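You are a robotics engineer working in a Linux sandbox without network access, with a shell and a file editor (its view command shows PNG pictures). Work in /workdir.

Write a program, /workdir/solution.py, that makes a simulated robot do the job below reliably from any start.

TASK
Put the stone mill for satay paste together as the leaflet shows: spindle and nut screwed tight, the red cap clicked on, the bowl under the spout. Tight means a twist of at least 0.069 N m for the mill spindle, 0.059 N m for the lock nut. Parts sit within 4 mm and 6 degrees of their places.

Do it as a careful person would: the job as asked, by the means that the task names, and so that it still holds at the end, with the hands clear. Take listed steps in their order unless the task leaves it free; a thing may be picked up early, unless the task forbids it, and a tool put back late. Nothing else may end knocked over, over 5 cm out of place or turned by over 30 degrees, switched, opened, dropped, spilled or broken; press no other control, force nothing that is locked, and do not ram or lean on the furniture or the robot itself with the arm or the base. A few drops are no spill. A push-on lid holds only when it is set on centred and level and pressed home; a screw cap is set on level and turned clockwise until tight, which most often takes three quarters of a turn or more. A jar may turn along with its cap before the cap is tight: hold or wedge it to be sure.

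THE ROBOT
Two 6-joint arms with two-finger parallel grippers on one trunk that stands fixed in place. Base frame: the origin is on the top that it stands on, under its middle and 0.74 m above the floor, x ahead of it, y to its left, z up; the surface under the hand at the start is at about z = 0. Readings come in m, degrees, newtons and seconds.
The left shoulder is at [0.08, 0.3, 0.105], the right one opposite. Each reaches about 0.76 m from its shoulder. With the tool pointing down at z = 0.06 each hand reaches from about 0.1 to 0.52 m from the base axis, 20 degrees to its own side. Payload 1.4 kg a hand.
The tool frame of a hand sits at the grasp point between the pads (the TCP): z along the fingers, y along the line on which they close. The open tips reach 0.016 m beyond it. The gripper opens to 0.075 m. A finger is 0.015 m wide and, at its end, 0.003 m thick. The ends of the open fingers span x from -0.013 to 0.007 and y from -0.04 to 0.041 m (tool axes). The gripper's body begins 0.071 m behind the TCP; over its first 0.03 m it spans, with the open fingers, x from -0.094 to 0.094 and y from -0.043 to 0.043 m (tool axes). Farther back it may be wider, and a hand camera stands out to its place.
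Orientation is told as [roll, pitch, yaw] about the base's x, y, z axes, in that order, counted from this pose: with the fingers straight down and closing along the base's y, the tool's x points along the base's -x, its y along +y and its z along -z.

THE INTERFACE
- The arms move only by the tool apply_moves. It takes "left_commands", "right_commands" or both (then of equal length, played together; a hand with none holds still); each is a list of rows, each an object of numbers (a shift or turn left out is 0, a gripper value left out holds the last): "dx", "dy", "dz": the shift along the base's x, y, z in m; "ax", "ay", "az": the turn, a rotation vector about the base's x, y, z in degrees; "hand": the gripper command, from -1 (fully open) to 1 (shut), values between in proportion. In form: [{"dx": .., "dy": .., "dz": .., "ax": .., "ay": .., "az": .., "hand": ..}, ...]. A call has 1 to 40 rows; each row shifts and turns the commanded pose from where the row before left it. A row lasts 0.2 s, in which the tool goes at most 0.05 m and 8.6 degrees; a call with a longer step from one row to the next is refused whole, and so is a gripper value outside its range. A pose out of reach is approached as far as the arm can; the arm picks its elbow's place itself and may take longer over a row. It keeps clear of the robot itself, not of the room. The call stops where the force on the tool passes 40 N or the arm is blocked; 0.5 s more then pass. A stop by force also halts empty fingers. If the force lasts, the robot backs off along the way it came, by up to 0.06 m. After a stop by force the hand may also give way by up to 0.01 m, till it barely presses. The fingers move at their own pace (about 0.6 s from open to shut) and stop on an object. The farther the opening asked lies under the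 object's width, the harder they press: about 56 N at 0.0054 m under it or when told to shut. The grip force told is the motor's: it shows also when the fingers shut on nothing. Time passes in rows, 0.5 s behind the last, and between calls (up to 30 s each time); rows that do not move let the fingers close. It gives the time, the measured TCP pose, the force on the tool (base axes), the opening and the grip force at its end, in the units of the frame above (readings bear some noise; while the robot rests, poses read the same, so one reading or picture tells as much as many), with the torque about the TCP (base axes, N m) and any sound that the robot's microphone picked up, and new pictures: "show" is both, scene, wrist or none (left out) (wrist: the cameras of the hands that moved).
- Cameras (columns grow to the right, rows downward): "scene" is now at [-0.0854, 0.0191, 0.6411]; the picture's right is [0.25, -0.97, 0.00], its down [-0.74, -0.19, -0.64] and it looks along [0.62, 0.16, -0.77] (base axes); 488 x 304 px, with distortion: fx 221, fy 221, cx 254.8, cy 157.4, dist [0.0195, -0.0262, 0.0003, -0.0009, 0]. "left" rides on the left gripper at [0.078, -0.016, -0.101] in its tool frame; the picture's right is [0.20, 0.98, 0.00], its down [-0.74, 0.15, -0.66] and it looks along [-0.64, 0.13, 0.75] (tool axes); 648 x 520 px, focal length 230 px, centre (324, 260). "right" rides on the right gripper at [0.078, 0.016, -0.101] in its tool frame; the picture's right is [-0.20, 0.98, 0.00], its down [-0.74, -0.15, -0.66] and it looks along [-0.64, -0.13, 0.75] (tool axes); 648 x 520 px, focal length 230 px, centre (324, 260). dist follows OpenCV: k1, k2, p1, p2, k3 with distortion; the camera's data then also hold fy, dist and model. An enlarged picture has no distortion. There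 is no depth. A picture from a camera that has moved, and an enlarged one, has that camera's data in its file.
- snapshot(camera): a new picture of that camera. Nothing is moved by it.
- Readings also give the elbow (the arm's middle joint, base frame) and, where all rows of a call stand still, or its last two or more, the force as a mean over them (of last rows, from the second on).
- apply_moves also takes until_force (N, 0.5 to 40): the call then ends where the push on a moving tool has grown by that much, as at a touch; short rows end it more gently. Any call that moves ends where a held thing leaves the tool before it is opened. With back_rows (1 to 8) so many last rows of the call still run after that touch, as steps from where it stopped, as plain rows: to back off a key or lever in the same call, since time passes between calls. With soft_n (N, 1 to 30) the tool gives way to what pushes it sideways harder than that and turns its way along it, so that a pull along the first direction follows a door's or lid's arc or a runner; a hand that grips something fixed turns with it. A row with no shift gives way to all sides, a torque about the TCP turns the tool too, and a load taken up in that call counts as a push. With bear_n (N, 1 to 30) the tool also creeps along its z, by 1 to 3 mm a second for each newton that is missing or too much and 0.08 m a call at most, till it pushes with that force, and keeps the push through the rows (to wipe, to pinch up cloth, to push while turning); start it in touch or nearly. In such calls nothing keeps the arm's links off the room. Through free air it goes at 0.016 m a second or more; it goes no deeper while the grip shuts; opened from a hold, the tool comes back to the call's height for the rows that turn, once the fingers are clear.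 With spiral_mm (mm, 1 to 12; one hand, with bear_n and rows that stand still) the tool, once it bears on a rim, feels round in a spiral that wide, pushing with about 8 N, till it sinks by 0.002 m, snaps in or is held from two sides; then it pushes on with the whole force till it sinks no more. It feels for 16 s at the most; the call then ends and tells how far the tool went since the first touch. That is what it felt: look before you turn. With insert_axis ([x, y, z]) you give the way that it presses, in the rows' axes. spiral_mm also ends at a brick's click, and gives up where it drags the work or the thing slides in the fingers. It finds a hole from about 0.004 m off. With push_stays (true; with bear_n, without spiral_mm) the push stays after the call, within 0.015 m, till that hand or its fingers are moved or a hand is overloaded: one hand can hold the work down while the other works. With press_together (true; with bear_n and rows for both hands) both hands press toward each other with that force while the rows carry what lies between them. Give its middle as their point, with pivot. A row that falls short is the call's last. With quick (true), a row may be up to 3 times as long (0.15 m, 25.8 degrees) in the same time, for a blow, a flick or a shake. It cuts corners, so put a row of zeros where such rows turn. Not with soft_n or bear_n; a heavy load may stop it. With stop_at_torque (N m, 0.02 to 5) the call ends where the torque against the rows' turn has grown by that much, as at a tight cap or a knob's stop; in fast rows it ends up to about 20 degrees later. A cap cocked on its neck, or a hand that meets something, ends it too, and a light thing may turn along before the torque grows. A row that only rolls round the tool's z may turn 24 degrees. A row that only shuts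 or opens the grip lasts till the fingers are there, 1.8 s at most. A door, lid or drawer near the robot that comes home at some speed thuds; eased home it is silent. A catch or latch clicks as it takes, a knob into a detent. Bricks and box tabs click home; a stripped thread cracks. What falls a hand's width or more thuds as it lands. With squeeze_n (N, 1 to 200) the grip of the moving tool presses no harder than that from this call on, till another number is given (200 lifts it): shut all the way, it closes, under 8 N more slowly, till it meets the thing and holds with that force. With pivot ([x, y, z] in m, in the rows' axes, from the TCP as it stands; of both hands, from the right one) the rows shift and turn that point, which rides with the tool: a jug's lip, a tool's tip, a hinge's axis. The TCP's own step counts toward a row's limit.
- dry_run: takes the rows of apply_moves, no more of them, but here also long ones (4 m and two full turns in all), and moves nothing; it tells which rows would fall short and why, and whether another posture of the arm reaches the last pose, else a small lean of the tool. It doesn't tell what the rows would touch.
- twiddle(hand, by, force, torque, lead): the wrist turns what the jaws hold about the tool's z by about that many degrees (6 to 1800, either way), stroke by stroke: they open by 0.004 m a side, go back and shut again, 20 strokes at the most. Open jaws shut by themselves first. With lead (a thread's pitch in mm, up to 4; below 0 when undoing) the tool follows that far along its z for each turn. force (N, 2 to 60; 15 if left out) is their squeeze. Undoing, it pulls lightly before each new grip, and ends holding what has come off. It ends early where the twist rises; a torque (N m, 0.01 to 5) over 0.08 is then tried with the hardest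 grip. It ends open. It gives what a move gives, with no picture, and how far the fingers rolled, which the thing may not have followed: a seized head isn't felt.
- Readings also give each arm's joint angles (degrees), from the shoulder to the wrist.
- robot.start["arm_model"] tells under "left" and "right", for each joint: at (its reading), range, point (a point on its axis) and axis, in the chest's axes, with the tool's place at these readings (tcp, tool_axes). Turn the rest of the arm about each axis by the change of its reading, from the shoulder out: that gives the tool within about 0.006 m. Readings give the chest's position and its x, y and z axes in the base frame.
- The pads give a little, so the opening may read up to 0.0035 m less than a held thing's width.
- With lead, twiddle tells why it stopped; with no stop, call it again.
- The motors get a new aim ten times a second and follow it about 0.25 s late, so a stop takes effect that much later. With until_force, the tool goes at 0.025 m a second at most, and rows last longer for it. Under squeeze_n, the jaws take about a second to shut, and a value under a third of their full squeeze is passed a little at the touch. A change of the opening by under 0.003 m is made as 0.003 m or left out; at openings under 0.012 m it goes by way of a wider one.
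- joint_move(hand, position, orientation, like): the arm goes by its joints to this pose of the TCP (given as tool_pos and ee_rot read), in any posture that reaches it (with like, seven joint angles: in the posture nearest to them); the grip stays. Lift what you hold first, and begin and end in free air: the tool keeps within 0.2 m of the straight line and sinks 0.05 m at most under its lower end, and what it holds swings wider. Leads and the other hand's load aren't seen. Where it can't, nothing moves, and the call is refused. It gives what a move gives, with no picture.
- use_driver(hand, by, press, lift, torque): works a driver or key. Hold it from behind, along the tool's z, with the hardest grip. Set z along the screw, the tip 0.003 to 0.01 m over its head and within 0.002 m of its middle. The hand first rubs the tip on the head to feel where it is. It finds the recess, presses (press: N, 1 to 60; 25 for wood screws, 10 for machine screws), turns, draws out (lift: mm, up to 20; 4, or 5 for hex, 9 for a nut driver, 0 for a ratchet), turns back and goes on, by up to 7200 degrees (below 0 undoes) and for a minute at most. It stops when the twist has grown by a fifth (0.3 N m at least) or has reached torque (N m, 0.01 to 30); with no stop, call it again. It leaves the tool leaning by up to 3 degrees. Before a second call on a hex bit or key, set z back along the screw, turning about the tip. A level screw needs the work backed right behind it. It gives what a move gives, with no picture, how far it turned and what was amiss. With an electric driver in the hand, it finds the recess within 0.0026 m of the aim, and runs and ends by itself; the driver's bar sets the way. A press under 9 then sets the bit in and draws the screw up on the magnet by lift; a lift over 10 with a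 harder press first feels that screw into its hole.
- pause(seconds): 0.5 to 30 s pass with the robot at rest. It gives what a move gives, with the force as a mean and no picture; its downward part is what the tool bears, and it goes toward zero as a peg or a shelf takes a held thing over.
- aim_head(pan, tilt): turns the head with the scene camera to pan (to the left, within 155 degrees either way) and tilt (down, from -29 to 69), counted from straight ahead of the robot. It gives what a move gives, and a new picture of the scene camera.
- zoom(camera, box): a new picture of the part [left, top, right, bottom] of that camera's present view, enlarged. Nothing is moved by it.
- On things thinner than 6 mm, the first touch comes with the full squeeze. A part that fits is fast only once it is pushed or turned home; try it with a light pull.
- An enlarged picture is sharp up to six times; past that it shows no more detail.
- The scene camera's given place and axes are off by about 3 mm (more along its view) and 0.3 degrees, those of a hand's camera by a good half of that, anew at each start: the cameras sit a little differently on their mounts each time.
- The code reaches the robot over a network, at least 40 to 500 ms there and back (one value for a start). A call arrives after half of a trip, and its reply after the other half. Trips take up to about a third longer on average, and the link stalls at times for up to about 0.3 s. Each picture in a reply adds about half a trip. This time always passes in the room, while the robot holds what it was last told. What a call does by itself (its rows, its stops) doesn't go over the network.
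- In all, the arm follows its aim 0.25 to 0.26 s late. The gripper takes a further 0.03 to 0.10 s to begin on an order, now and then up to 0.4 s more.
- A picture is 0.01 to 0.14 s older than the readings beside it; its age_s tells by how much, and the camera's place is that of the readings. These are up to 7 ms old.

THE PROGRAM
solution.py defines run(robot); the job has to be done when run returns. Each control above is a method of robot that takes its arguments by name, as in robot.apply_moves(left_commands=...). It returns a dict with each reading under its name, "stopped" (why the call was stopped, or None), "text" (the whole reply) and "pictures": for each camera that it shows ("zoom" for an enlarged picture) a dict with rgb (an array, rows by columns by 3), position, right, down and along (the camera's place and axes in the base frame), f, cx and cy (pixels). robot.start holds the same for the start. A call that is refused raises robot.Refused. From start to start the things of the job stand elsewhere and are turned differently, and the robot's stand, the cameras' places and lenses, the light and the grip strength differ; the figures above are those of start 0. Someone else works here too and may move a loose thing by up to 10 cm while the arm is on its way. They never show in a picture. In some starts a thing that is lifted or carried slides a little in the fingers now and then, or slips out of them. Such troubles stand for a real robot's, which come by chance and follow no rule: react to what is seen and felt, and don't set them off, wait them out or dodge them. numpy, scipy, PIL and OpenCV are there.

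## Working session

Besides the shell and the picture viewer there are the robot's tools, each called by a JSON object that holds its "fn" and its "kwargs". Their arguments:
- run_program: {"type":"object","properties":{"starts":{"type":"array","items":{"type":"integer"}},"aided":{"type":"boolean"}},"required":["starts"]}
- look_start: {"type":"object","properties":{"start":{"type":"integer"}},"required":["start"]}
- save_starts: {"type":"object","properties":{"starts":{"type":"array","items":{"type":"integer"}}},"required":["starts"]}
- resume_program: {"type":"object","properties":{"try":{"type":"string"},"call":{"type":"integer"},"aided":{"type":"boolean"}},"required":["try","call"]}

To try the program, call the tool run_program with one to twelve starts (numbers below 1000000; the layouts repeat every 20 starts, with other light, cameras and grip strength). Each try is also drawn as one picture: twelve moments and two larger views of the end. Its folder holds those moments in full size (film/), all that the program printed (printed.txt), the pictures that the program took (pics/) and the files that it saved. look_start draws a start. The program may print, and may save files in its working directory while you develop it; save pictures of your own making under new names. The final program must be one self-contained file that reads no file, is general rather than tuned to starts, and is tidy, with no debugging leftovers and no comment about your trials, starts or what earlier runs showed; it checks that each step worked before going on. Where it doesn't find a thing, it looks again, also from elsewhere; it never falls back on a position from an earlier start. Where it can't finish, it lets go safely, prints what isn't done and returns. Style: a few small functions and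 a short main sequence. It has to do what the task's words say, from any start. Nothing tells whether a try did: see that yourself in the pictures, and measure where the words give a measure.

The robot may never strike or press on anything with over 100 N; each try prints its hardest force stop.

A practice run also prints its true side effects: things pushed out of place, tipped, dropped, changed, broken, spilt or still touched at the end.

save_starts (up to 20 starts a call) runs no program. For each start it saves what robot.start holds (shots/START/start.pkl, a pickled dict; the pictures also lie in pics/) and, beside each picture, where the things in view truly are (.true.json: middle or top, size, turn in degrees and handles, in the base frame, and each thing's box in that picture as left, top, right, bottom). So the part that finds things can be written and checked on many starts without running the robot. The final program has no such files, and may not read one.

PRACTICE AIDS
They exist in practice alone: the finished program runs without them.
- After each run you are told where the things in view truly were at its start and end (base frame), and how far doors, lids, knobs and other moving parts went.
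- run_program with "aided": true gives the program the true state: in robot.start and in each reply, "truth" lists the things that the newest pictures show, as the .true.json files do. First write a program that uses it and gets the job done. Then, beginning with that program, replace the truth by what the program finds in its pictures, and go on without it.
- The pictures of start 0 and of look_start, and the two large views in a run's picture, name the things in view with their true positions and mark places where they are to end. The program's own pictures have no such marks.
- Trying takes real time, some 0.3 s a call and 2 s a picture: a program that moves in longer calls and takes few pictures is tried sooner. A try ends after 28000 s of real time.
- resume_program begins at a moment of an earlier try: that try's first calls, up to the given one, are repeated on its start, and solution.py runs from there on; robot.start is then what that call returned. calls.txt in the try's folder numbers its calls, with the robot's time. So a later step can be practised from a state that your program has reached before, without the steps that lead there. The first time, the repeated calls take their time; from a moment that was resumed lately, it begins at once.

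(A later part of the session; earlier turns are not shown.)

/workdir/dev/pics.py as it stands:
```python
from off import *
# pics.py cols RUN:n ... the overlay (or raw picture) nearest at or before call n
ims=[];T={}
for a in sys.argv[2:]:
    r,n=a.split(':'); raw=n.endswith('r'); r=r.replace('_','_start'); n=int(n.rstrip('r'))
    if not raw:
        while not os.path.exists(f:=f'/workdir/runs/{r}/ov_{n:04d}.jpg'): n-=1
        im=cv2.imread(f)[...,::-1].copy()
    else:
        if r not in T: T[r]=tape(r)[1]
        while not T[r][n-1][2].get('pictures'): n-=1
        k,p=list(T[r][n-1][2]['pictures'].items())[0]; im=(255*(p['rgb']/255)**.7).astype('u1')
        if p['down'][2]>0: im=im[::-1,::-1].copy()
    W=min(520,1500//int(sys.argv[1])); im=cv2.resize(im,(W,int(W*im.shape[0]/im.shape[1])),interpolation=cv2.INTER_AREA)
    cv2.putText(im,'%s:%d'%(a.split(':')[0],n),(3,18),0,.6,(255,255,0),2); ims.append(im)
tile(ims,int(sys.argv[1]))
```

```bash
cd /workdir && cat src/2_vision.py; cat dev/hooks.py dev/t7.py dev/off.py
```

```text
# ---------------------------------------------------------------- edges in pictures

TINT = np.array([[1 / 3, 1, 0], [1 / 3, -1, -1], [1 / 3, 0, 1]], "f4")


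class View:
    """A picture without distortion, with its camera and its colour gradients."""

    def __init__(self, picture, camera):
        self.rgb, self.camera, self.f = picture["rgb"], camera, picture["f"]
        self.centre = np.array([picture["cx"], picture["cy"]]) - 0.5
        self.size, self.open = np.array(self.rgb.shape[1::-1]), np.ones(self.rgb.shape[:2], "u1")
        self.logs = cv2.GaussianBlur(np.log(self.rgb.astype("f4") + 15), (0, 0), 1.1)
        self.slopes = [cv2.Sobel(self.logs, -1, *d, scale=1 / 8) for d in ((1, 0), (0, 1))]
        self.noise = max(0.006, 2.5 * float(np.median(np.linalg.norm(self.slopes[0], axis=2))))

    def pixels(self, T, points):
        local = put(inv(self.camera.pose()) @ T, points)
        return local[..., :2] / np.maximum(local[..., 2:], 1e-3) * self.f + self.centre

    def shows(self, pixels, margin=3):
        return ((pixels > margin) & (pixels < self.size - margin)).all(-1)

    def eye(self, T):
        return put(inv(T), self.camera.pose()[:3, 3])

    def ray(self, pixel):
        return self.camera.pose()[:3, :3] @ unit(np.r_[pixel - self.centre, self.f])

    def tints(self, T, points):
        """The brightness, redness and blueness at those of the points that the picture shows."""
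        pixels = self.pixels(T, points)
        u, v = pixels[self.shows(pixels)].round().astype(int).T
        return self.logs[v, u] @ TINT

    def wipe(self, shape, T, screens=()):
        """Leave the edges that a shape accounts for out of all further searches."""
        index = self.outline(shape, T, screens)
        for way in np.arange(-5, 5.1, 0.5) * MM if len(index) else ():
            pixels, normals, _ = self.trace(shape._replace(points=shape.points + way * shape.tangents), T, index)
            offset, clear = self.edges_near(pixels, normals, 2)
            for pixel in (pixels + offset[:, None] * normals)[clear > 0.3].round().astype(int).tolist():
                cv2.circle(self.open, pixel, 2, 0, -1)

    def outline(self, shape, T, screens=()):
        """Indices of the edge points that the picture shows of a shape at pose T."""
        index = contour(shape, self.eye(T), [put(inv(T), s) for s in screens])
        pixels = self.pixels(T, shape.points[index])
        u, v = pixels.round().clip(0, self.size - 1).astype(int).T
        return index[self.shows(pixels) & (self.open[v, u] > 0)]

    def trace(self, shape, T, index):
        """Pixels and normals of these edge points, and how a shift and turn of the shape moves them."""
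        points = shape.points[index]
        pixels = self.pixels(T, points)
        normals = unit(self.pixels(T, points + 1e-4 * shape.tangents[index]) - pixels)[:, ::-1] * (1, -1)
        pull = np.stack([((self.pixels(T, points + 1e-5 * e) - pixels) * normals).sum(1) for e in np.eye(3)], 1) * 1e5
        return pixels, normals, np.c_[pull, np.cross(points, pull)]

    def edges_near(self, pixels, normals, reach):
        """For each pixel, the offset of the likeliest edge along its normal, and how clear that edge is."""
        offsets = np.arange(-int(reach) - 1, int(reach) + 2)
        line = (pixels[:, None] + offsets[:, None] * normals[:, None]).astype("f4")
        gx, gy = (cv2.remap(s, line, None, cv2.INTER_LINEAR) for s in self.slopes)
        nx, ny = normals.T[..., None, None]
        steep = (np.linalg.norm(gx * nx + gy * ny, axis=-1) - 0.7 * np.linalg.norm(gx * ny - gy * nx, axis=-1)).clip(0)
        before, here, after = steep[:, :-2], steep[:, 1:-1], steep[:, 2:]
        clear = (here >= before) * (here > after) * here ** 2 / (here ** 2 + self.noise ** 2)
        best = np.argmax(clear * here ** 0.3 * np.exp(-(offsets[1:-1] / reach) ** 2), 1)
        before, here, after, clear = (a[np.arange(len(best)), best] for a in (before, here, after, clear))
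        return offsets[best + 1] + np.clip((after - before) / (4 * here - 2 * before - 2 * after + 1e-9), -0.5, 0.5), clear

    def edge_maps(self, slack):
        """For eight directions, how clearly an edge of that direction lies within slack pixels."""
        gx, gy = self.slopes
        xx, xy, yy = (gx * gx).sum(2), (gx * gy).sum(2), (gy * gy).sum(2)
        maps = []
        for c, s in about(2, np.arange(8) * np.pi / 8)[:, :2, 0].astype("f4"):
            along = np.abs(c * c * xx + 2 * c * s * xy + s * s * yy)
            steep = (np.sqrt(along) - 1.5 * np.sqrt(np.abs(xx + yy - along))).clip(0) ** 2
            clear = cv2.dilate(self.open * steep / (steep + self.noise ** 2), np.ones((2 * slack + 1,) * 2))
            maps.append(cv2.blur(clear, (slack + 1 | 1,) * 2))
        return np.array(maps)


Fit = namedtuple("Fit", "pose score information count")


def fit(view, shape, T, prior, doubt, screens=(), reaches=(8, 6, 4, 3, 2)):
    """Move a shape from pose T till its edges lie on the picture's, held to the prior pose by its covariance."""
    stiffness = inv(doubt)
    for turn, reach in enumerate(reaches):
        if turn % 2 == 0:
            index = view.outline(shape, T, screens)
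        if len(index) < 8:
            return Fit(prior, 0.0, 0 * doubt, 0)
        pixels, normals, slope = view.trace(shape, T, index)
        offset, clear = view.edges_near(pixels, normals, reach)
        step = np.zeros(6)
        for width in (1.0, 0.5, 0.3, 0.3):
            weight = clear / (1 + ((offset - slope @ step) / max(width * reach, 0.7)) ** 2) ** 2
            weighted = slope.T * weight * min(1, 60 / len(index)) / max(1, reach / 3) ** 2
            step = np.linalg.solve(weighted @ slope + stiffness, weighted @ offset + stiffness @ gap(T, prior))
        T = moved(T, step)
    return Fit(T, np.mean(clear * np.exp(-((offset - slope @ step) / 1.5) ** 2)), weighted @ slope, len(index))


def directions(normals):
    return np.round(np.arctan2(normals[..., 1], normals[..., 0]) * 8 / np.pi).astype(int) % 8


def guesses(view, shape, T, doubt, index, reach, count=5):
    """The poses, among those that the doubt allows, at which the shape meets most edges."""
    index, slack = index[::1 + len(index) // 150], 2 + reach // 25
    steps = np.r_[[np.zeros(6)], np.random.default_rng(0).multivariate_normal(np.zeros(6), doubt, 300)]
    poses = moved(T, steps[np.argsort(((steps @ inv(doubt)) * steps).sum(1))])
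    pixels = view.pixels(poses, shape.points[index])
    shifts = pixels.mean(1) - pixels[0].mean(0)
    pixels -= shifts[:, None]
    margin = 2 * reach + 1
    maps = np.pad(view.edge_maps(slack), ((0, 0), (margin, margin), (margin, margin)), constant_values=0.1)
    camera = view.camera.pose()
    scale = put(inv(camera) @ T, shape.points[index])[:, 2].mean() / view.f
    found, tried = [], np.zeros(len(poses), bool)
    for _ in range(25):
        k = np.argmin(tried)
        tried |= np.linalg.norm(pixels - pixels[k], axis=2).mean(1) < slack
        origins = (pixels[k].round().astype(int) + margin - reach).clip(0, view.size + margin - 1)
        votes = sum(maps[d, v:v + margin, u:u + margin] for d, (u, v) in zip(directions(view.trace(shape, poses[k], index)[1]), origins))
        for v, u in np.argwhere((votes == cv2.dilate(votes, np.ones((9, 9)))) & (votes > 0.7 * votes.max())):
            found.append((votes[v, u], camera[:3, :2] @ ((u - reach, v - reach) - shifts[k]) * scale, k))
        if tried.all():
            break
    return [pose(shift) @ poses[k] for _, shift, k in sorted(found, key=lambda f: -f[0])[:count]]


def mosaic(whole, tiles):
    """One sharp picture from enlarged parts of a picture, each brought to its exposure."""
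    f = tiles[0]["f"]
    boxes = np.array([(np.outer((0, 1), tile["rgb"].shape[1::-1]) - (tile["cx"], tile["cy"])) * f / tile["f"] for tile in tiles])
    centre, size = -boxes[:, 0].min(0), np.ptp(boxes, axis=(0, 1)).astype(int)

    def spread(picture):
        scale = f / picture["f"]
        warp = np.c_[scale * np.eye(2), centre - scale * np.array((picture["cx"], picture["cy"])) + (scale - 1) / 2]
        return cv2.warpAffine(picture["rgb"].astype("f4"), warp, size, borderValue=[np.nan] * 3)

    rgb = np.nan_to_num(spread(whole))
    for tile in map(spread, tiles):
        inside = np.isfinite(tile[..., 0])
        rgb[inside] = tile[inside] * rgb[inside].mean(0) / tile[inside].mean(0)
    return {"rgb": rgb.clip(0, 255).astype("u1"), "f": f, "cx": centre[0], "cy": centre[1]}


def camera_pose(picture):
    axes = np.column_stack([picture[k] for k in ("right", "down", "along")])
    return pose(picture["position"], Rotation.from_matrix(axes).as_matrix())


# ---------------------------------------------------------------- what is known, and how well

class Body:
    """Something with a pose on its parent, and perhaps a shape."""

    def __init__(self, name="", shape=None):
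        self.name, self.shape, self.parent, self.local, self.placed = name, shape, None, np.eye(4), False

    def pose(self):
        return self.parent.pose() @ self.local if self.parent else self.local

    def forget(self):
        self.parent, self.local, self.placed = None, self.pose(), False

    def screws(self):
        """How its six unknowns move it, in the room's frame."""
        return adjoint(self.pose())

    def nudge(self, step):
        self.local = moved(self.local, step)


class Belief:
    """A Kalman filter over a tree of bodies, with six unknowns for each."""

    def __init__(self):
        self.cells, self.doubt = {}, np.zeros((0, 0))

    def fix(self, body, parent, T, spread, frame=None):
        """Forget what is known of a body, and put it on a parent at pose T."""
        if body not in self.cells:
            self.cells[body] = slice(len(self.doubt), len(self.doubt) + 6)
            self.doubt = np.pad(self.doubt, (0, 6))
        body.parent, body.local, body.placed = parent, inv(parent.pose()) @ T if parent else T, True
        self.doubt[self.cells[body]] = self.doubt[:, self.cells[body]] = 0
        self.loosen(body, spread, frame)
        return body

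    def loosen(self, body, spread, frame=None):
        """Allow that a body has moved by the spread, along and about the axes of the frame or its own."""
        root = (np.eye(6) if frame is None else adjoint(inv(body.pose()) @ frame)) * spread * UNITS
        self.doubt[self.cells[body], self.cells[body]] += root @ root.T

    def between(self, body, other):
        """How the unknowns move a body against another, in its own frame."""
        slope, into = np.zeros((6, len(self.doubt))), adjoint(inv(body.pose()))
        for link, sign in ((body, 1), (other, -1)):
            while link:
                slope[:, self.cells[link]] += sign * into @ link.screws()
                link = link.parent
        return slope

    def measure(self, view, body, screens=(), least=0.45):
        """Look for a body where it is thought to be. Learn from it if it is there; return how well it fits."""
        T, slope = body.pose(), self.between(body, view.camera)
        index = view.outline(body.shape, T, screens)
        if len(index) < 12:
            return 0.0
        depth = np.r_[view.eye(T), 0, 0, 0] * 0.1 * MM / np.ptp(body.shape.points[index], axis=0).max()
        doubt = slope @ self.doubt @ slope.T + np.diag((0.1 * UNITS) ** 2) + np.outer(depth, depth)
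        pull = view.trace(body.shape, T, index)[2]
        reach = int(4 + 4 * np.sqrt(np.percentile(((pull @ doubt) * pull).sum(1), 80)))
        starts = [T] + (guesses(view, body.shape, T, doubt, index, min(reach, 120)) if reach > 7 else [])
        reaches = np.geomspace(np.clip(reach / 3, 5, 12), 2, 7)
        fits = [fit(view, body.shape, start, T, doubt, screens, reaches) for start in starts]
        surprises = [gap(T, f.pose) @ np.linalg.solve(doubt, gap(T, f.pose)) for f in fits]
        best, surprise = max(zip(fits, surprises), key=lambda pair: pair[0].score - 0.004 * pair[1])
        score = best.score - 0.004 * max(0, surprise - 20)
        if score >= least:
            gain = self.doubt @ slope.T @ inv(doubt)
            self.doubt -= gain @ (doubt - inv(inv(doubt) + best.information)) @ gain.T
            self.doubt = (self.doubt + self.doubt.T) / 2
            steps = gain @ gap(T, best.pose)
            for other, cells in self.cells.items():
                other.nudge(steps[cells])
        return score




# ================= dev hooks
import pickle, time, os, traceback
np.set_printoptions(precision=2, suppress=True, linewidth=200)
class Logged:
    def __init__(self, robot):
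        self._r, self.start, self.n, self.truth, self.clock, self.log = robot, robot.start, 0, {}, 0, open('log.txt', 'w')
        self.obs = open('obs.pkl', 'wb'); self.tape = open('tape.pkl', 'wb'); pickle.dump(robot.start, self.tape)
        self.Refused = robot.Refused; self.keep(robot.start)
    def keep(self, r):
        for t in r.get('truth', []): self.truth[t['name']] = t
    def __getattr__(self, name):
        if name.startswith('_'): raise AttributeError(name)
        def call(**kw):
            r = getattr(self._r, name)(**kw); self.n += 1; self.keep(r); self.clock = r.get('clock', self.clock); self.last = r
            pickle.dump((name, kw, r), self.tape); self.tape.flush()
            if name == 'apply_moves':
                h = 'left' if 'left_commands' in kw else 'right'; rows = kw[h + '_commands']
                extra = [l for l in r['text'].split('\n') if not l.startswith(('clock', 'left_', 'right_', 'chest', 'head pan', 'left joints', 'right joints', 'truth', 'true'))]
                say('  mv', h[0], len(rows), np.array([sum(x.get(k, 0) for x in rows) for k in ('dx', 'dy', 'dz')]) * 1e3, {k: v for k, v in kw.items() if 'commands' not in k} or '',
                    'p', np.array(r[h + '_tool_pos']) * 1e3, 'F', r[h + '_contact_force'], 'Mz', r[h + '_moment'][2], 'o %.1f' % (r[h + '_opening'] * 1e3), r[h + '_gripper_force'], ' | '.join(extra)[:400])
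            return r
        return call
DEV = {}
def say(*a):
    R = DEV['robot']; print('%d %.0fs' % (R.n, R.clock), *a, file=R.log, flush=True)
def tell(*a):
    say(*a); print(*a)
_measure = Belief.measure
def measure_logged(self, view, body, screens=(), least=0.45):
    before = inv(view.camera.pose()) @ body.pose(); s = _measure(self, view, body, screens, least); T = body.pose()
    g = gap(before, inv(view.camera.pose()) @ T) / UNITS
    say('see', view.camera.name, 'f%.0f' % view.f, body.name, '%.2f' % s, g, 'MISS' if s < least else '')
    if not hasattr(view, 'im'): view.im = (255 * (view.rgb / 255) ** .7).astype('u1'); view.n = DEV['robot'].n
    for u in view.pixels(T, body.shape.points[view.outline(body.shape, T, screens)]):
        cv2.circle(view.im, tuple(int(x) for x in np.round(u * 16)), 13, (0, 255, 0) if s >= least else (255, 0, 255), -1, cv2.LINE_AA, 4)
    C = inv(view.camera.pose())
    if body.name not in ('mill', 'board', 'fingers'): pickle.dump((view.n, body.name, s, C @ T, [put(C, x).astype('f4') for x in screens], view.camera.pose()), DEV['robot'].obs); DEV['robot'].obs.flush()
    cv2.imwrite('ov_%04d.jpg' % view.n, (view.im if view.camera.name == 'scene' else view.im[::-1, ::-1])[..., ::-1])
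    return s
Belief.measure = measure_logged
def save(shop, tag, *extra):
    R = shop.robot; shop.robot = None; lenses = shop.lenses
    names = {k: v for k, v in globals().items() if isinstance(v, type)}
    def enc(o):
        return o
    import copyreg, io
    class P(pickle.Pickler):
        def persistent_id(self, o):
            if isinstance(o, type) and names.get(o.__name__) is o and o.__name__ in ('Shop', 'Arm', 'Body', 'Part', 'Belief', 'Shape', 'View', 'Seat'): return o.__name__
    P(open('state_%s.pkl' % tag, 'wb')).dump((R.n + DEV.get('n0', 0), shop, extra)); shop.robot = R
    say('SAVED', tag, 'call', R.n + DEV.get('n0', 0))
def load(robot, path):
    class U(pickle.Unpickler):
        def persistent_load(self, name): return globals()[name]
    n, shop, extra = U(open(path, 'rb')).load(); shop.robot = robot; DEV['n0'] = n
    for p, q in zip(shop.parts, kit(shop.mill)):
        for k, v in vars(q).items():
            if k == 'seat':
                for st in v.stages: st.host = {t.name: t for t in [shop.mill, *shop.parts]}[st.host.name]
            if k not in STATE: setattr(p, k, v)
        pass
    for a in shop.arms: a.heard = ''
    return (shop, *extra)
STATE = ('parent', 'local', 'fast', 'placed')
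NAMES = {'spindle': 'mill spindle', 'brass ring': 'brass bearing ring', 'upper stone': 'upper millstone', 'red cap': 'grip cap', 'bowl': 'small blue bowl'}
final_run = globals().get('run')
def run(robot):
    DEV['robot'] = robot = Logged(robot)
    try: trial(robot)
    except Exception: tell(traceback.format_exc()[-700:])
def truth(shop, part):
    t = shop.robot.truth.get(NAMES.get(part.name, part.name)); c = put(part.pose(), (.045 * (part.name == 'crank arm'), 0, part.height / 2))
    if t: say('TRUTH', part.name, t['centre'], t['yaw'], t['tilt'], 'belief', c * 1e3, 'out %.1f spin %.1f' % (part.seat.out(part) / MM, part.seat.spin(part) / DEG))
_install = install
def install(shop, part):
    if time.process_time() > 1300: raise SystemError('out of dev time')
    if not part.fitted() and not hasattr(part, 'saved'): part.saved = 1; save(shop, 'p%d' % shop.parts.index(part))
    _install(shop, part)
persist.__kwdefaults__['tries'] = 5
def trial(robot): final_run(robot); tell('END', robot.clock, robot.n, 'cpu %.0f' % time.process_time())
from d2 import *
exec(open('/workdir/dev/hooks.py').read().split('def run(')[0].replace('Belief.measure = measure_logged',''))
import time
def say(*a): pass
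class Still:
    def __init__(s,start): s.start=start
def truth_shop(s):
    """a shop with the parts of layout s at their true places (tilts ignored)"""
    start=pickle.load(open(f'/workdir/shots/{s}/start.pkl','rb')); shop=Shop(Still(start)); t=survey_data(s)[1]; Z=about(2,-90*DEG)
    shop.belief.fix(shop.mill,None,pose(np.array(t['stone mill base']['centre'])+[0,.045,.045],Z),np.ones(6))
    shop.belief.fix(shop.board,None,pose((*t['stone mill board']['centre'][:2],0),Z),np.ones(6))
    for p in shop.parts:
        x=t.get(NAMES.get(p.name,p.name))
        if x: shop.belief.fix(p,None,pose((*x['centre'][:2],x['centre'][2]-p.height/2),about(2,x['yaw']*DEG))@pose((-.045*(p.name=='crank arm'),0,0)),np.ones(6))
    return shop,t
def seated(shop,p): shop.belief.fix(p,p.seat.host,p.seat.pose(),np.ones(6))
def tape(run):
    f=open(f'/workdir/runs/{run}/tape.pkl','rb'); s=pickle.load(f); L=[]
    while 1:
        try: L.append(pickle.load(f))
        except EOFError: return s,L
def observations(run):
    s,L=tape(run); f=open(f'/workdir/runs/{run}/obs.pkl','rb'); O=[]
    while 1:
        try: n,name,sc,T,scr,C=pickle.load(f)
        except EOFError: return O
        p=list(L[n-1][2]['pictures'].values())[0]; O.append(dict(n=n,name=name,score=sc,T=C@T,screens=[put(C,x) for x in scr],pic=p,C=C,cam=L[n-1][1].get('camera')))
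def OV(o): return View(o['pic'],fixed(o['C']))
def state(run,tag):
    return load(Still(None),f'/workdir/runs/{run}/state_{tag}.pkl')[0]
def at(run,n):
    """the shop just before call n+1 of a run, by replaying its tape with its own program"""
    import os,re
    run=run.replace('_','_start') if 'start' not in run else run; path=f'/workdir/data/state_at_{run}_{n}.pkl'
    if not os.path.exists(path):
        class Stop(BaseException): pass
        G={'__name__':'sol'}; cwd=os.getcwd(); os.chdir('/tmp'); exec(compile(open(f'/workdir/runs/{run}/solution.py').read(),'sol','exec'),G)
        k,n0=[(int(m[1]),int(m[2])) for m in re.finditer(r'SAVED p(\d+) call (\d+)',open(f'/workdir/runs/{run}/log.txt').read()) if int(m[2])<=n][-1]
        f=open(f'/workdir/runs/{run}/tape.pkl','rb'); start=pickle.load(f)
        class R:
            Refused=KeyError; n=0; truth={}; clock=0; log=open('/dev/null','w'); obs=open('/dev/null','wb')
            def nxt(s):
                if s.n>=n: raise Stop
                s.n+=1; return pickle.load(f)[2]
            def __getattr__(s,k): return lambda **kw: s.nxt()
        r=R(); r.start=start; G['DEV']['robot']=r; G['Belief'].measure=G['_measure']; G['tell']=G['say']
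        shop,=G['load'](r,f'/workdir/runs/{run}/state_p{k}.pkl'); G['DEV']['n0']=0
        while r.n<n0: r.nxt()
        try:
            for p in shop.parts[k:]: G['persist'](shop,G['_install'],p)
            for p in (shop.peg,*shop.parts[-2:]): G['persist'](shop,G['recheck'],p)
        except Stop: pass
        os.chdir('/workdir/data'); G['save'](shop,f'at_{run}_{n}'); os.chdir(cwd)
    return load(Still(None),path)[0]
```

```bash
cd /workdir && cat sm.sh lg.sh; for s in 62 73 75 64 30 31 32 36; do echo "== $s"; awk '/SAVED p10/{f=1} f' runs/024_start$s/log.txt | grep -E "PLAN|TRUTH bowl|bowl:|SWING|STUCK|END" | cut -c1-190; done
```

```text
#!/bin/sh
# sm.sh RUN [FROM TO]: events
awk -v a=${2:-0} -v b=${3:-99999} '$1>=a && $1<=b' /workdir/runs/$1/log.txt | grep "PLAN\|STUCK\|SWING\|TIGHTEN\|heard\|^[0-9]* [0-9]*s [a-z ]*: \|LOOK\|MATCH [lr]\|left the tool\|blocked\|DONE" | sed 's/\([0-9]\.[0-9][0-9]\)[0-9]*/\1/g; s/  */ /g; s/ [0-9]*s / /; s/ mv .*\(heard\|stopped\)/ \1/; s/\[[^]]*\] seat//; s/; the comm.*//' | cut -c1-100 | tr '\n' ';'; echo
#!/bin/sh
# lg.sh RUN FROM TO : short log between call numbers
awk -v a=$2 -v b=$3 '$1>=a && $1<=b' /workdir/runs/$1/log.txt | grep -v "see .* \(board\|mill\) 0.[5-9]" | sed 's/\([0-9]\.[0-9][0-9]\)[0-9]*/\1/g; s/  */ /g; s/Mz [-0-9.]* //' | cut -c1-${4:-150}
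== 62
1369 2568s TRUTH bowl [0.436, -0.303, 0.025] 92.0 0 belief [ 431.85 -302.62   25.2 ] out 155.3 spin 89.9
1371 2568s PLAN bowl right cost 0.8 lean 45 [-24.5   53.75  98.13  14.24  42.08  69.93] seat
1398 2617s TRUTH bowl [0.363, -0.17, 0.041] 123.0 1 belief [ 359.32 -171.28   41.04] out 23.6 spin 120.2
1410 2630s TRUTH bowl [0.364, -0.147, 0.039] 123.0 1 belief [ 359.47 -146.63   39.54] out -0.9 spin 120.2
1417 2647s TRUTH bowl [0.364, -0.147, 0.039] 123.0 0 belief [ 362.38 -146.02   37.48] out -2.3 spin 120.3
1417 2647s bowl: it does not sit in its place
1438 2688s TRUTH bowl [0.364, -0.147, 0.039] 123.0 0 belief [ 359.69 -146.76   39.52] out -0.8 spin -30.0
1441 2688s END 2687.8 1441 cpu 238
== 73
1164 2139s TRUTH bowl [0.46, -0.387, 0.025] 175.0 0 belief [ 459.04 -387.63   25.12] out 289.7 spin 88.6
1166 2139s PLAN bowl right cost 0.7 lean 45 [-34.09  46.68 110.02   9.82  42.61  71.31] seat
1197 2190s TRUTH bowl [0.415, -0.121, 0.04] -143.0 0 belief [ 414.7  -121.35   39.87] out 23.4 spin 129.9
1210 2203s TRUTH bowl [0.415, -0.096, 0.04] -143.0 1 belief [414.82 -96.48  39.68] out -1.2 spin 130.2
1217 2218s TRUTH bowl [0.415, -0.096, 0.039] -143.0 0 belief [413.61 -99.25  39.21] out 3.8 spin 130.0
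1217 2218s bowl: it does not sit in its place
1238 2256s TRUTH bowl [0.415, -0.096, 0.039] -143.0 0 belief [414.75 -97.18  39.75] out -0.5 spin 132.1
1241 2256s END 2256.2 1241 cpu 193
== 75
1140 1804s TRUTH bowl [0.308, -0.32, 0.025] -80.0 0 belief [ 307.4  -321.74   25.53] out 172.4 spin 90.3
1142 1804s PLAN bowl right cost 0.7 lean 45 [-37.08  68.1   73.46  11.64  38.46  50.32] seat
1177 1845s TRUTH bowl [0.364, -0.171, 0.042] -50.0 0 belief [ 363.38 -174.07   42.43] out 24.8 spin 119.8
1188 1854s TRUTH bowl [0.364, -0.149, 0.039] -51.0 1 belief [ 364.32 -150.72   39.8 ] out 1.5 spin 119.7
1195 1865s TRUTH bowl [0.364, -0.148, 0.039] -51.0 0 belief [ 363.18 -148.16   39.6 ] out -3.5 spin 119.6
1195 1865s bowl: it does not sit in its place
1216 1894s TRUTH bowl [0.364, -0.148, 0.039] -51.0 0 belief [ 363.67 -150.38   39.65] out 1.0 spin 91.3
1219 1894s END 1893.6 1219 cpu 342
== 64
1705 2626s TRUTH bowl [0.45, -0.323, 0.025] -108.0 0 belief [ 449.05 -326.63   24.79] out 225.7 spin 85.3
1707 2626s PLAN bowl right cost 0.5 lean 52 [-3.61 92.85 53.21 87.32  0.18  0.54] seat
1745 2679s TRUTH bowl [0.416, -0.121, 0.042] -45.0 1 belief [ 414.86 -124.     42.4 ] out 23.1 spin 150.0
1760 2694s TRUTH bowl [0.416, -0.095, 0.042] -44.0 10 belief [416.1  -98.65  41.67] out 0.3 spin 150.7
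1767 2706s TRUTH bowl [0.415, -0.097, 0.039] -44.0 0 belief [ 414.64 -101.14   39.14] out 0.4 spin 150.7
1770 2706s END 2706.4 1770 cpu 281
== 30
1073 2026s TRUTH bowl [0.447, -0.374, 0.025] -112.0 0 belief [ 451.32 -373.61   24.62] out 276.3 spin 91.7
1075 2026s PLAN bowl right cost 0.7 lean 45 [-33.12  48.   107.38   8.81  41.47  70.85] seat
1102 2070s TRUTH bowl [0.414, -0.121, 0.042] -74.0 1 belief [ 416.71 -120.96   41.33] out 23.6 spin 130.2
1113 2080s TRUTH bowl [0.414, -0.099, 0.039] -74.0 0 belief [417.51 -99.1   39.29] out 1.9 spin 129.6
1120 2096s TRUTH bowl [0.413, -0.099, 0.039] -74.0 0 belief [418.99 -97.46  38.21] out -0.9 spin 129.7
1120 2096s bowl: it does not sit in its place
1141 2131s TRUTH bowl [0.413, -0.099, 0.039] -74.0 0 belief [415.95 -98.67  39.61] out 1.3 spin 153.3
1144 2131s END 2131.0 1144 cpu 186
== 31
1035 1821s TRUTH bowl [0.42, -0.217, 0.025] -92.0 0 belief [ 415.3  -220.09   25.29] out 119.9 spin 89.0
1037 1821s PLAN bowl right cost 0.9 lean 45 [-10.63  50.42 103.5    7.44  42.36  59.89] seat
1070 1869s TRUTH bowl [0.415, -0.121, 0.041] -81.0 0 belief [ 410.5  -124.28   41.24] out 24.1 spin 100.1
1082 1879s TRUTH bowl [0.415, -0.098, 0.039] -82.0 1 belief [ 411.71 -100.98   39.46] out 1.0 spin 99.7
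1089 1894s TRUTH bowl [0.415, -0.098, 0.039] -83.0 0 belief [ 410.13 -103.59   38.53] out 5.6 spin 99.3
1089 1894s bowl: it does not sit in its place
1110 1936s TRUTH bowl [0.415, -0.098, 0.039] -83.0 0 belief [ 411.4  -104.23   38.06] out 6.9 spin -75.3
1112 1936s PLAN bowl right cost 1.2 lean 60 [ 16.95  78.38  77.56  56.73  40.96 -49.24] seat
1116 1944s bowl: it does not lie as it did
1139 1986s TRUTH bowl [0.415, -0.098, 0.039] -83.0 0 belief [ 411.35 -101.51   39.72] out 1.6 spin 88.5
1142 1986s END 1986.3 1142 cpu 209
== 32
1191 1686s TRUTH bowl [0.516, -0.161, 0.025] 112.0 0 belief [ 511.14 -163.64   25.02] out 113.3 spin 93.4
1193 1686s PLAN bowl right cost 0.6 lean 53 [18.29 77.33 70.84 88.09 -2.5   4.09] seat
1226 1723s TRUTH bowl [0.414, -0.07, 0.041] 158.0 1 belief [410.02 -74.64  40.89] out 24.9 spin 140.0
1237 1731s bowl: it does not show in the fingers
1255 1753s TRUTH bowl [0.242, 0.084, 0.034] 170.0 54 belief [240.78  92.53  29.16] out -140.8 spin 149.9
1263 1758s TRUTH bowl [0.245, 0.088, 0.033] 171.0 57 belief [243.13  97.36  27.78] out -145.8 spin 150.0
1270 1770s TRUTH bowl [0.249, 0.09, 0.033] 171.0 64 belief [241.83  93.98  25.63] out -142.3 spin 149.9
1310 1915s TRUTH bowl [0.249, 0.09, 0.033] 171.0 64 belief [245.94  88.88  32.63] out -123.1 spin -106.5
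1356 1915s PLAN bowl left cost 0.3 lean 60 [-48.26  77.24  86.04  12.2   -6.21  53.84] REST
1396 1973s TRUTH bowl [0.251, -0.116, 0.043] -147.0 90 belief [ 245.77 -116.08   43.26] out 81.8 spin -59.8
1407 1981s TRUTH bowl [0.253, -0.117, 0.034] -147.0 83 belief [ 247.29 -117.79   35.61] out 83.3 spin -60.5
1414 1991s bowl: it is not where it was left
1435 2017s TRUTH bowl [0.242, -0.145, 0.033] -149.0 64 belief [ 237.08 -144.96   33.32] out 102.3 spin -20.2
1437 2017s PLAN bowl right cost 0.7 lean 60 [ 59.56 105.36  58.57  24.62  -1.88 -94.87] seat
1470 2058s TRUTH bowl [0.414, -0.07, 0.04] 91.0 2 belief [409.17 -73.65  40.36] out 24.2 spin -110.2
1481 2066s TRUTH bowl [0.418, -0.051, 0.045] 93.0 22 belief [416.33 -48.23  44.04] out -1.5 spin -110.5
1488 2076s TRUTH bowl [0.415, -0.057, 0.039] 91.0 0 belief [412.11 -54.61  37.35] out 4.9 spin -110.5
1488 2076s bowl: it does not sit in its place
1509 2103s TRUTH bowl [0.415, -0.057, 0.039] 91.0 0 belief [410.32 -59.    39.28] out 9.5 spin 89.2
1511 2103s PLAN bowl right cost 0.7 lean 53 [ 24.34  82.29  70.72  73.9   35.43 -29.85] seat
1546 2143s TRUTH bowl [0.413, -0.072, 0.04] 93.0 1 belief [409.24 -73.64  40.13] out 24.2 spin 90.0
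1557 2151s TRUTH bowl [0.415, -0.047, 0.04] 93.0 3 belief [410.74 -49.97  40.56] out 0.7 spin 90.3
1564 2163s TRUTH bowl [0.415, -0.048, 0.039] 93.0 0 belief [410.75 -49.74  39.3 ] out 0.3 spin 90.3
1567 2163s END 2163.0 1567 cpu 349
== 36
1102 1732s TRUTH bowl [0.388, -0.279, 0.025] 81.0 0 belief [ 386.8  -281.97   24.63] out 181.9 spin 51.8
1104 1732s PLAN bowl right cost 0.8 lean 53 [ -0.98 102.63  44.55  81.21  11.08  -9.68] seat
1143 1780s TRUTH bowl [0.413, -0.12, 0.041] 129.0 1 belief [ 413.15 -125.23   41.16] out 25.1 spin 99.7
1154 1789s TRUTH bowl [0.416, -0.098, 0.041] 129.0 5 belief [ 413.38 -103.06   40.98] out 4.1 spin 99.6
1154 1789s STUCK bowl 4.108171837488528
1173 1806s TRUTH bowl [0.416, -0.119, 0.04] 129.0 1 belief [ 413.64 -123.96   40.78] out 23.8 spin 99.9
1183 1814s TRUTH bowl [0.418, -0.101, 0.046] 133.0 28 belief [418.4  -98.21  43.61] out -1.9 spin 100.4
1190 1826s TRUTH bowl [0.415, -0.11, 0.039] 131.0 0 belief [ 415.61 -109.43   37.5 ] out 9.0 spin 100.4
1190 1826s bowl: it does not sit in its place
1211 1856s TRUTH bowl [0.415, -0.11, 0.039] 131.0 0 belief [ 414.   -113.54   39.56] out 13.5 spin -179.0
1213 1856s PLAN bowl right cost 0.8 lean 45 [  4.39  53.14 102.48  14.89  45.87  78.74] seat
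1247 1899s TRUTH bowl [0.413, -0.12, 0.041] 140.0 0 belief [ 411.78 -122.78   40.67] out 22.8 spin -170.1
1258 1908s TRUTH bowl [0.413, -0.096, 0.039] 140.0 0 belief [412.42 -99.04  39.52] out -0.8 spin -170.0
1265 1921s TRUTH bowl [0.414, -0.096, 0.039] 140.0 0 belief [ 411.82 -101.36   39.05] out 3.8 spin -169.5
1265 1921s bowl: it does not sit in its place
1286 1949s TRUTH bowl [0.414, -0.096, 0.039] 140.0 0 belief [413.48 -99.27  39.77] out -0.5 spin -110.6
1289 1949s END 1949.3 1289 cpu 217
```

```bash
cd /workdir && for p in "62 1408 1440" "73 1208 1240" "31 1080 1141"; do set -- $p; echo "== $1"; awk -v a=$2 -v b=$3 '$1>=a && $1<=b' runs/024_start$1/log.txt | grep -v "mv " | sed 's/\([0-9]\.[0-9][0-9]\)[0-9]*/\1/g; s/  */ /g' | cut -c1-130; done; python3 dev/pics.py 2 024_31:1086 024_31:1089 024_73:1214 024_73:1217 2>&1 | tail -3
```

```text
== 62
1408 2630s see right f230 mill 0.75 [ 0.05 -0.07 -0.25 0.09 0.06 0.02] 
1408 2630s see right f230 board 0.70 [-0.05 -0.22 -0.26 -0. -0.03 0.05] 
1410 2630s see right f700 bowl 0.54 [-0.03 -0.31 0.16 -0.42 0.07 0. ] 
1410 2630s see scene f1258 mill 0.71 [ 0.01 -0.08 -0. 0. 0. 0.03] 
1410 2630s see right f700 mill 0.66 [ 0.05 -0.02 0.01 -0. 0. -0.02] 
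1410 2630s see scene f1258 mill 0.71 [-0. -0.02 -0. 0. 0. 0.01] 
1410 2630s see scene f1258 bowl 0.56 [-0.07 0.12 -0.21 0.05 -0.02 -0.02] 
1410 2630s TRUTH bowl [0.36, -0.14, 0.03] 123.0 1 belief [ 359.47 -146.63 39.54] out -0.9 spin 120.2
1414 2638s see right f230 mill 0.72 [ 0.34 0.6 0.17 -0.07 0.05 -0.17] 
1414 2638s see right f230 board 0.73 [-0.18 -0.42 -0.18 -0.06 0.01 -0.02] 
1415 2638s see right f314 mill 0.72 [ 0.08 0.06 0.09 0. 0.02 -0.05] 
1415 2638s see right f314 upper stone 0.88 [-0.12 -0.07 0.02 0.01 -0.01 -0.02] 
1415 2638s see right f314 crank arm 0.78 [ 0.05 -0.26 -0.08 -0.16 -0.27 -0.02] 
1415 2638s see right f314 bowl 0.67 [ 5.49 -0.45 -0.86 -1.91 -8.48 0.03] 
1417 2647s see scene f1245 mill 0.76 [-0.23 -0.45 0. 0. -0. 0.06] 
1417 2647s see scene f1245 upper stone 0.76 [ 0.1 -0.09 0. 0. 0. 0.2 ] 
1417 2647s see scene f1245 crank arm 0.86 [ 0.04 0.01 0.22 -0. 0.49 0.3 ] 
1417 2647s see scene f1245 bowl 0.45 [-0.16 0.01 -0.14 -0.04 0.23 -0.01] 
1417 2647s TRUTH upper stone [0.36, -0.02, 0.12] -92.0 0 belief [359.1 -24.87 123.66] out -0.3 spin -1.5
1417 2647s TRUTH crank arm [0.36, -0.07, 0.18] -91.0 2 belief [358.86 -71.34 181.83] out 0.5 spin -0.3
1417 2647s TRUTH bowl [0.36, -0.14, 0.03] 123.0 0 belief [ 362.38 -146.02 37.48] out -2.3 spin 120.3
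1417 2647s bowl: it does not sit in its place
1418 2647s see scene f1034 mill 0.82 [-0.02 -0.02 0. 0. -0. 0.01] 
1419 2647s see scene f866 mill 0.82 [-0.04 0. 0. 0. -0. 0.01] 
1419 2647s see scene f866 upper stone 0.79 [ 0.04 -0.02 0. -0. -0. 0.18] 
1419 2647s see scene f866 crank arm 0.86 [ 0.02 -0.04 0.13 0.07 0.28 0.23] 
1419 2647s see scene f866 mill 0.82 [-0.01 0. -0. 0. -0. 0. ] 
1420 2647s see scene f1034 mill 0.79 [-0.01 -0.01 0. 0. 0. 0. ] 
1433 2647s see scene f1024 board 0.71 [ 0. 0.02 -0.01 -0. 0. -0. ] 
1433 2647s see scene f1024 mill 0.83 [-0.01 -0.02 0. 0. -0. 0. ] 
1433 2647s MATCH scene bowl 0.63 32
1433 2647s see scene f1024 bowl 0.70 [ 0.94 -0.7 1.36 -0.09 -0.07 0.25] 
1433 2647s FOUND bowl 0.63 32 [ 356.84 -145.48 43.25] tilt 1 None
1435 2677s see right f230 mill 0.70 [-2.27 -2.27 1.35 -0.04 0.28 0.62] 
1435 2677s see right f230 board 0.84 [-0.03 -0.02 0.26 0.04 0.16 0.16] 
1435 2677s LOOK bowl right 10 10 0.61 35
1436 2677s MATCH right bowl 0.73 56
1436 2677s see right f700 bowl 0.75 [ 0.36 -0.32 0.23 -0.85 -0.37 -2.96] 
1436 2677s FOUND bowl 0.73 56 [ 359.55 -147.04 39.78] tilt 0 in seat
1438 2688s see scene f1258 bowl 0.62 [-0.33 -0.02 -0.26 0.01 0.05 -0.33] 
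1438 2688s TRUTH bowl [0.36, -0.14, 0.03] 123.0 0 belief [ 359.69 -146.76 39.52] out -0.8 spin -30.0
1439 2688s see scene f1257 mill 0.76 [ 0. -0.02 0. 0. -0. 0.03] 
1439 2688s see scene f1257 upper stone 0.76 [ 0.04 0.03 0. -0. 0. -0.27] 
1439 2688s see scene f1257 crank arm 0.86 [ 0.01 -0.02 0.02 0.03 0.05 0.01] 
1439 2688s see scene f1257 drive peg 0.63 [ 0.29 -0.03 -0.04 0.15 0.15 0.3 ] 
1440 2688s see scene f1257 mill 0.77 [-0.06 0.01 0. 0. -0. 0.01] 
1440 2688s see scene f1257 upper stone 0.76 [-0.08 -0.01 0. -0. -0. -0.49] 
1440 2688s see scene f1257 crank arm 0.86 [ 0.03 -0.03 -0.02 -0.03 -0.05 -0.01] 
1440 2688s see scene f1257 feed hopper 0.87 [ 0.06 -0.08 0. -0.03 -0.02 -0.05] 
== 73
1208 2203s see right f230 mill 0.75 [-1.5 -0.98 -0.13 0.04 0.03 0.23] 
1208 2203s see right f230 board 0.74 [-0.06 -0.22 -0.4 0.02 -0.02 0.07] 
1210 2203s see right f700 bowl 0.56 [-0.16 -0.46 0.27 -0.66 0.23 -0. ] 
1210 2203s see scene f1328 mill 0.65 [ 0.1 -0.14 -0. 0. 0. 0.01] 
1210 2203s see right f700 mill 0.62 [-0.04 0.01 -0.02 -0.02 -0.01 -0.01] 
1210 2203s see scene f1328 mill 0.65 [ 0.02 -0.03 -0. 0. 0. 0.01] 
1210 2203s see scene f1328 bowl 0.50 [-0.01 0.2 -0.28 0.1 -0.03 -0.01] 
1210 2203s TRUTH bowl [0.41, -0.09, 0.04] -143.0 1 belief [414.82 -96.48 39.68] out -1.2 spin 130.2
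1214 2209s see right f230 mill 0.78 [ 1.1 0.91 0.77 -0.01 0.08 -0.19] 
1214 2209s see right f230 board 0.75 [-0.23 -0.23 -0.29 0. 0.01 -0.04] 
1215 2209s see right f298 mill 0.77 [ 0.12 0.07 0.14 0. 0.02 -0.04] 
1215 2209s see right f298 upper stone 0.95 [-0. 0.1 0. -0. -0. -0.07] 
1215 2209s see right f298 crank arm 0.85 [ 0.02 -0.09 -0.08 -0.22 -0.21 0.05] 
1215 2209s see right f298 bowl 0.67 [-4.31 -1.27 0.94 -2.34 10.25 -0.03] 
1217 2218s see scene f1170 mill 0.75 [-0.44 -0.32 0. 0. -0. 0.07] 
1217 2218s see scene f1170 upper stone 0.65 [ 0.1 -0.16 -0. 0. -0. 0.51] 
1217 2218s see scene f1170 crank arm 0.74 [-0.05 -0.03 0.09 -0. 0.21 0.05] 
1217 2218s see scene f1170 bowl 0.49 [ 0.07 -0.02 -0.25 -0.17 -0.21 -0.01] 
1217 2218s TRUTH upper stone [0.41, 0.02, 0.12] -90.0 0 belief [414.25 24.06 123.82] out -0.3 spin 0.2
1217 2218s TRUTH crank arm [0.41, -0.02, 0.18] -90.0 2 belief [414.34 -21.1 182.32] out 0.5 spin 0.4
1217 2218s TRUTH bowl [0.41, -0.09, 0.03] -143.0 0 belief [413.61 -99.25 39.21] out 3.8 spin 130.0
1217 2218s bowl: it does not sit in its place
1218 2218s see scene f1074 mill 0.78 [-0.02 -0.03 0. 0. -0. 0. ] 
1219 2218s see scene f853 mill 0.80 [-0.04 -0.01 -0. 0. -0. 0.03] 
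1219 2218s see scene f853 upper stone 0.66 [-0. -0.07 -0. 0. -0. 0.55] 
1219 2218s see scene f853 crank arm 0.72 [ 0.08 -0.11 0.15 -0.04 0.34 0.38] 
1219 2218s see scene f853 mill 0.80 [-0.01 0.01 -0. 0. -0. 0.01] 
1220 2218s see scene f1074 mill 0.76 [-0. 0.01 -0. 0. -0. -0. ] 
1233 2218s see scene f1090 board 0.70 [ 0. 0.02 -0.01 -0. 0. -0. ] 
1233 2218s see scene f1090 mill 0.81 [-0.01 -0.02 -0. 0. -0. -0. ] 
1233 2218s MATCH scene bowl 0.59 29
1233 2218s see scene f1090 bowl 0.68 [-0.04 0.25 0.17 0.22 -0.08 0.41] 
1233 2218s FOUND bowl 0.59 29 [414.75 -97.22 39.09] tilt 1 in seat
1235 2245s see right f230 mill 0.77 [-2.21 -1.27 0.11 0.11 0.27 0.48] 
1235 2245s see right f230 board 0.88 [-0.23 0.01 -0.13 -0.05 0.13 0.06] 
1235 2245s LOOK bowl right 11 12 0.64 35
1236 2245s MATCH right bowl 0.73 59
1236 2245s see right f700 bowl 0.78 [ 0.23 -0.19 -0.16 -0.45 -0.24 1.06] 
1236 2245s FOUND bowl 0.73 59 [414.74 -97.35 39.97] tilt 0 in seat
1238 2256s see scene f1328 bowl 0.63 [ 0.13 0.13 -0.23 0.03 -0.01 -0.53] 
1238 2256s TRUTH bowl [0.41, -0.09, 0.03] -143.0 0 belief [414.75 -97.18 39.75] out -0.5 spin 132.1
1239 2256s see scene f1328 mill 0.72 [-0.04 0.01 0. -0. -0. 0.03] 
1239 2256s see scene f1328 upper stone 0.66 [ 0.01 -0. -0. -0. -0. -0.22] 
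1239 2256s see scene f1328 crank arm 0.76 [ 0.01 -0.07 0.1 0.1 0.23 0.13] 
1239 2256s see scene f1328 drive peg 0.74 [ 0.23 -0.09 -0.13 -0.06 0.17 -0.15] 
1240 2256s see scene f1328 mill 0.71 [ 0.02 0.02 0. -0. -0. 0.02] 
1240 2256s see scene f1328 upper stone 0.68 [-0.07 0.03 0. -0. -0. 0.01] 
1240 2256s see scene f1328 crank arm 0.76 [ 0.02 -0.04 -0.04 -0.03 -0.09 -0.04] 
1240 2256s see scene f1328 feed hopper 0.86 [ 0.3 0.4 0.1 0.04 -0.08 -0.43] 
== 31
1080 1879s see right f230 mill 0.75 [-1.51 -1.47 0.47 0.17 0.06 0.2 ] 
1080 1879s see right f230 board 0.67 [-0.08 -0.26 -0.47 0.04 -0.04 0.06] 
1082 1879s see right f700 bowl 0.55 [ 0.06 -0.32 0.3 -0.5 -0.09 -0. ] 
1082 1879s see scene f1081 mill 0.83 [ 0.11 -0.04 -0. 0. 0. 0.01] 
1082 1879s see right f700 mill 0.70 [-0.04 -0.02 -0.02 -0.01 -0.03 -0.01] 
1082 1879s see scene f1081 mill 0.83 [ 0.03 -0. -0. 0. 0. 0.01] 
1082 1879s see scene f1081 bowl 0.63 [-0.14 0.17 -0.27 0.2 0.06 -0.02] 
1082 1879s TRUTH bowl [0.41, -0.09, 0.03] -82.0 1 belief [ 411.71 -100.98 39.46] out 1.0 spin 99.7
1086 1885s see right f230 mill 0.75 [ 1.6 0.88 0.46 -0.04 0.05 -0.15] 
1086 1885s see right f230 board 0.69 [-0.22 -0.34 -0.21 -0.03 0.04 0.02] 
1087 1885s see right f354 mill 0.77 [ 0.19 0.03 0.18 0.01 0.02 -0.04] 
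1087 1885s see right f354 upper stone 0.79 [ 0.07 -0.04 -0. -0. -0. -0.06] 
1087 1885s see right f354 crank arm 0.86 [-0.21 -0.17 -0.14 -0.33 -0.32 -0.26] 
1087 1885s see right f354 bowl 0.65 [-2.63 -5.22 0.18 -6.55 7.16 0. ] 
1089 1894s see scene f1081 mill 0.82 [-0.52 -0.34 0. 0. -0. 0.07] 
1089 1894s see scene f1081 upper stone 0.85 [-0.07 -0.2 -0.01 -0. 0. 0.83] 
1089 1894s see scene f1081 crank arm 0.87 [0.07 0.01 0.16 0.13 0.36 0.3 ] 
1089 1894s see scene f1081 bowl 0.51 [ 0.01 -0.05 -0.08 -0.12 -0.08 -0. ] 
1089 1894s TRUTH upper stone [0.41, 0.02, 0.12] -92.0 0 belief [410.58 22.39 123.62] out -0.4 spin -0.7
1089 1894s TRUTH crank arm [0.41, -0.02, 0.18] -91.0 2 belief [409.58 -23.5 181.86] out 0.4 spin -0.6
1089 1894s TRUTH bowl [0.41, -0.09, 0.03] -83.0 0 belief [ 410.13 -103.59 38.53] out 5.6 spin 99.3
1089 1894s bowl: it does not sit in its place
1090 1894s see scene f1071 mill 0.85 [-0.02 -0.04 0. 0. 0. 0.01] 
1091 1894s see scene f861 mill 0.86 [-0.01 0.03 -0. 0. -0. 0.01] 
1091 1894s see scene f861 upper stone 0.88 [ 0.02 -0.1 -0. -0. 0. -0.06] 
1091 1894s see scene f861 crank arm 0.87 [ 0.06 -0.05 0.22 0.14 0.5 0.4 ] 
1091 1894s see scene f861 mill 0.86 [-0.01 0.02 -0. 0. -0. -0. ] 
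1092 1894s see scene f1071 mill 0.83 [-0.02 -0.02 -0. 0. -0. -0. ] 
1105 1894s see scene f847 board 0.73 [-0. 0.02 -0.02 -0. 0. 0. ] 
1105 1894s see scene f847 mill 0.84 [-0.01 -0.01 0. 0. -0. 0. ] 
1105 1894s MATCH scene bowl 0.60 31
1105 1894s see scene f847 bowl 0.63 [-0.58 -0.59 -0.47 -1.22 0.59 1.4 ] 
1105 1894s FOUND bowl 0.60 31 [ 415.67 -102.77 34.48] tilt 5 None
1107 1919s see right f230 mill 0.65 [-1.06 -0.42 -0.9 0.16 0.04 0.21] 
1107 1919s see right f230 board 0.89 [ 0.16 -0.37 -1.05 -0.03 -0.15 0.1 ] 
1107 1919s LOOK bowl right 13 13 0.60 25
1108 1919s MATCH right bowl 0.63 35
1108 1919s see right f700 bowl 0.65 [ 0.1 -0.04 -0.01 -0.08 -0.12 2.22] 
1108 1919s FOUND bowl 0.63 35 [ 411.55 -104.2 38.6 ] tilt 10 in seat
1110 1936s see scene f1082 bowl 0.53 [ 0.12 -0.14 -0.54 -0.17 -0.05 -1.1 ] 
1110 1936s TRUTH bowl [0.41, -0.09, 0.03] -83.0 0 belief [ 411.4 -104.23 38.06] out 6.9 spin -75.3
1112 1936s PLAN bowl right cost 1.2 lean 60 [ 16.95 78.38 77.56 56.73 40.96 -49.24] seat
1115 1944s see right f230 mill 0.75 [-1.12 -1.07 1.31 0.02 0.08 0.24] 
1115 1944s see right f230 board 0.77 [-0.09 0.05 0.12 0.04 0.1 0.01] 
1116 1944s see right f700 bowl 0.27 [-0. -0. 0. -0. -0. 0.] MISS
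1116 1944s bowl: it does not lie as it did
1119 1952s see scene f1071 mill 0.85 [-0.04 -0.05 -0. 0. -0. -0. ] 
1120 1952s see scene f861 mill 0.86 [ 0.04 0.09 -0. 0. -0. 0. ] 
1120 1952s see scene f861 upper stone 0.88 [ 0.01 -0.06 -0. -0. 0. -0.02] 
1120 1952s see scene f861 crank arm 0.89 [ 0.03 -0.13 0.19 0.18 0.44 0.42] 
1120 1952s see scene f861 mill 0.86 [ 0. 0.02 -0. 0. -0. -0. ] 
1121 1952s see scene f1071 mill 0.83 [-0.02 -0.02 -0. 0. -0. -0. ] 
1134 1952s see scene f847 board 0.74 [-0. 0.02 -0.02 -0. 0. 0. ] 
1134 1952s see scene f847 mill 0.85 [-0. -0.01 0. 0. -0. -0. ] 
1134 1952s MATCH scene bowl 0.59 30
1134 1952s see scene f847 bowl 0.69 [-0.48 0.06 0.37 -0.09 0.32 0.13] 
1134 1952s FOUND bowl 0.59 30 [ 409.64 -100.86 41.52] tilt 0 in seat
1136 1975s see right f230 mill 0.77 [-0.08 -0.41 -0.12 -0.02 -0.05 -0.01] 
1136 1975s see right f230 board 0.87 [-0.21 0.16 -0.12 0.06 0.07 -0.05] 
1136 1975s LOOK bowl right 10 12 0.66 40
1137 1975s MATCH right bowl 0.73 58
1137 1975s see right f700 bowl 0.78 [-0.02 -0.19 0.17 -0.15 -0.09 -0.99] 
1137 1975s FOUND bowl 0.73 58 [ 411.24 -102.02 40.34] tilt 0 in seat
1139 1986s see scene f1082 bowl 0.62 [ 0.1 0.54 -0.62 0.11 0.01 -0.43] 
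1139 1986s TRUTH bowl [0.41, -0.09, 0.03] -83.0 0 belief [ 411.35 -101.51 39.72] out 1.6 spin 88.5
1140 1986s see scene f1082 mill 0.81 [-0. 0.04 0. -0. -0. 0.02] 
1140 1986s see scene f1082 upper stone 0.86 [-0.03 0.02 0. -0. 0. -0.23] 
1140 1986s see scene f1082 crank arm 0.87 [-0. -0.13 -0.01 0.09 -0.02 0.07] 
1140 1986s see scene f1082 drive peg 0.65 [-0.05 -0.68 -0.11 0.13 0.06 -0.9 ] 
1141 1986s see scene f1082 mill 0.81 [ 0.05 0.01 0. -0. -0. 0.01] 
1141 1986s see scene f1082 upper stone 0.87 [-0.02 -0.02 -0. -0. 0. 1.08] 
1141 1986s see scene f1082 crank arm 0.87 [-0.01 -0.06 0.01 0.03 0.03 0.05] 
1141 1986s see scene f1082 feed hopper 0.92 [ 0.08 -0.58 0.08 -0.01 0.05 -0.52] 
```

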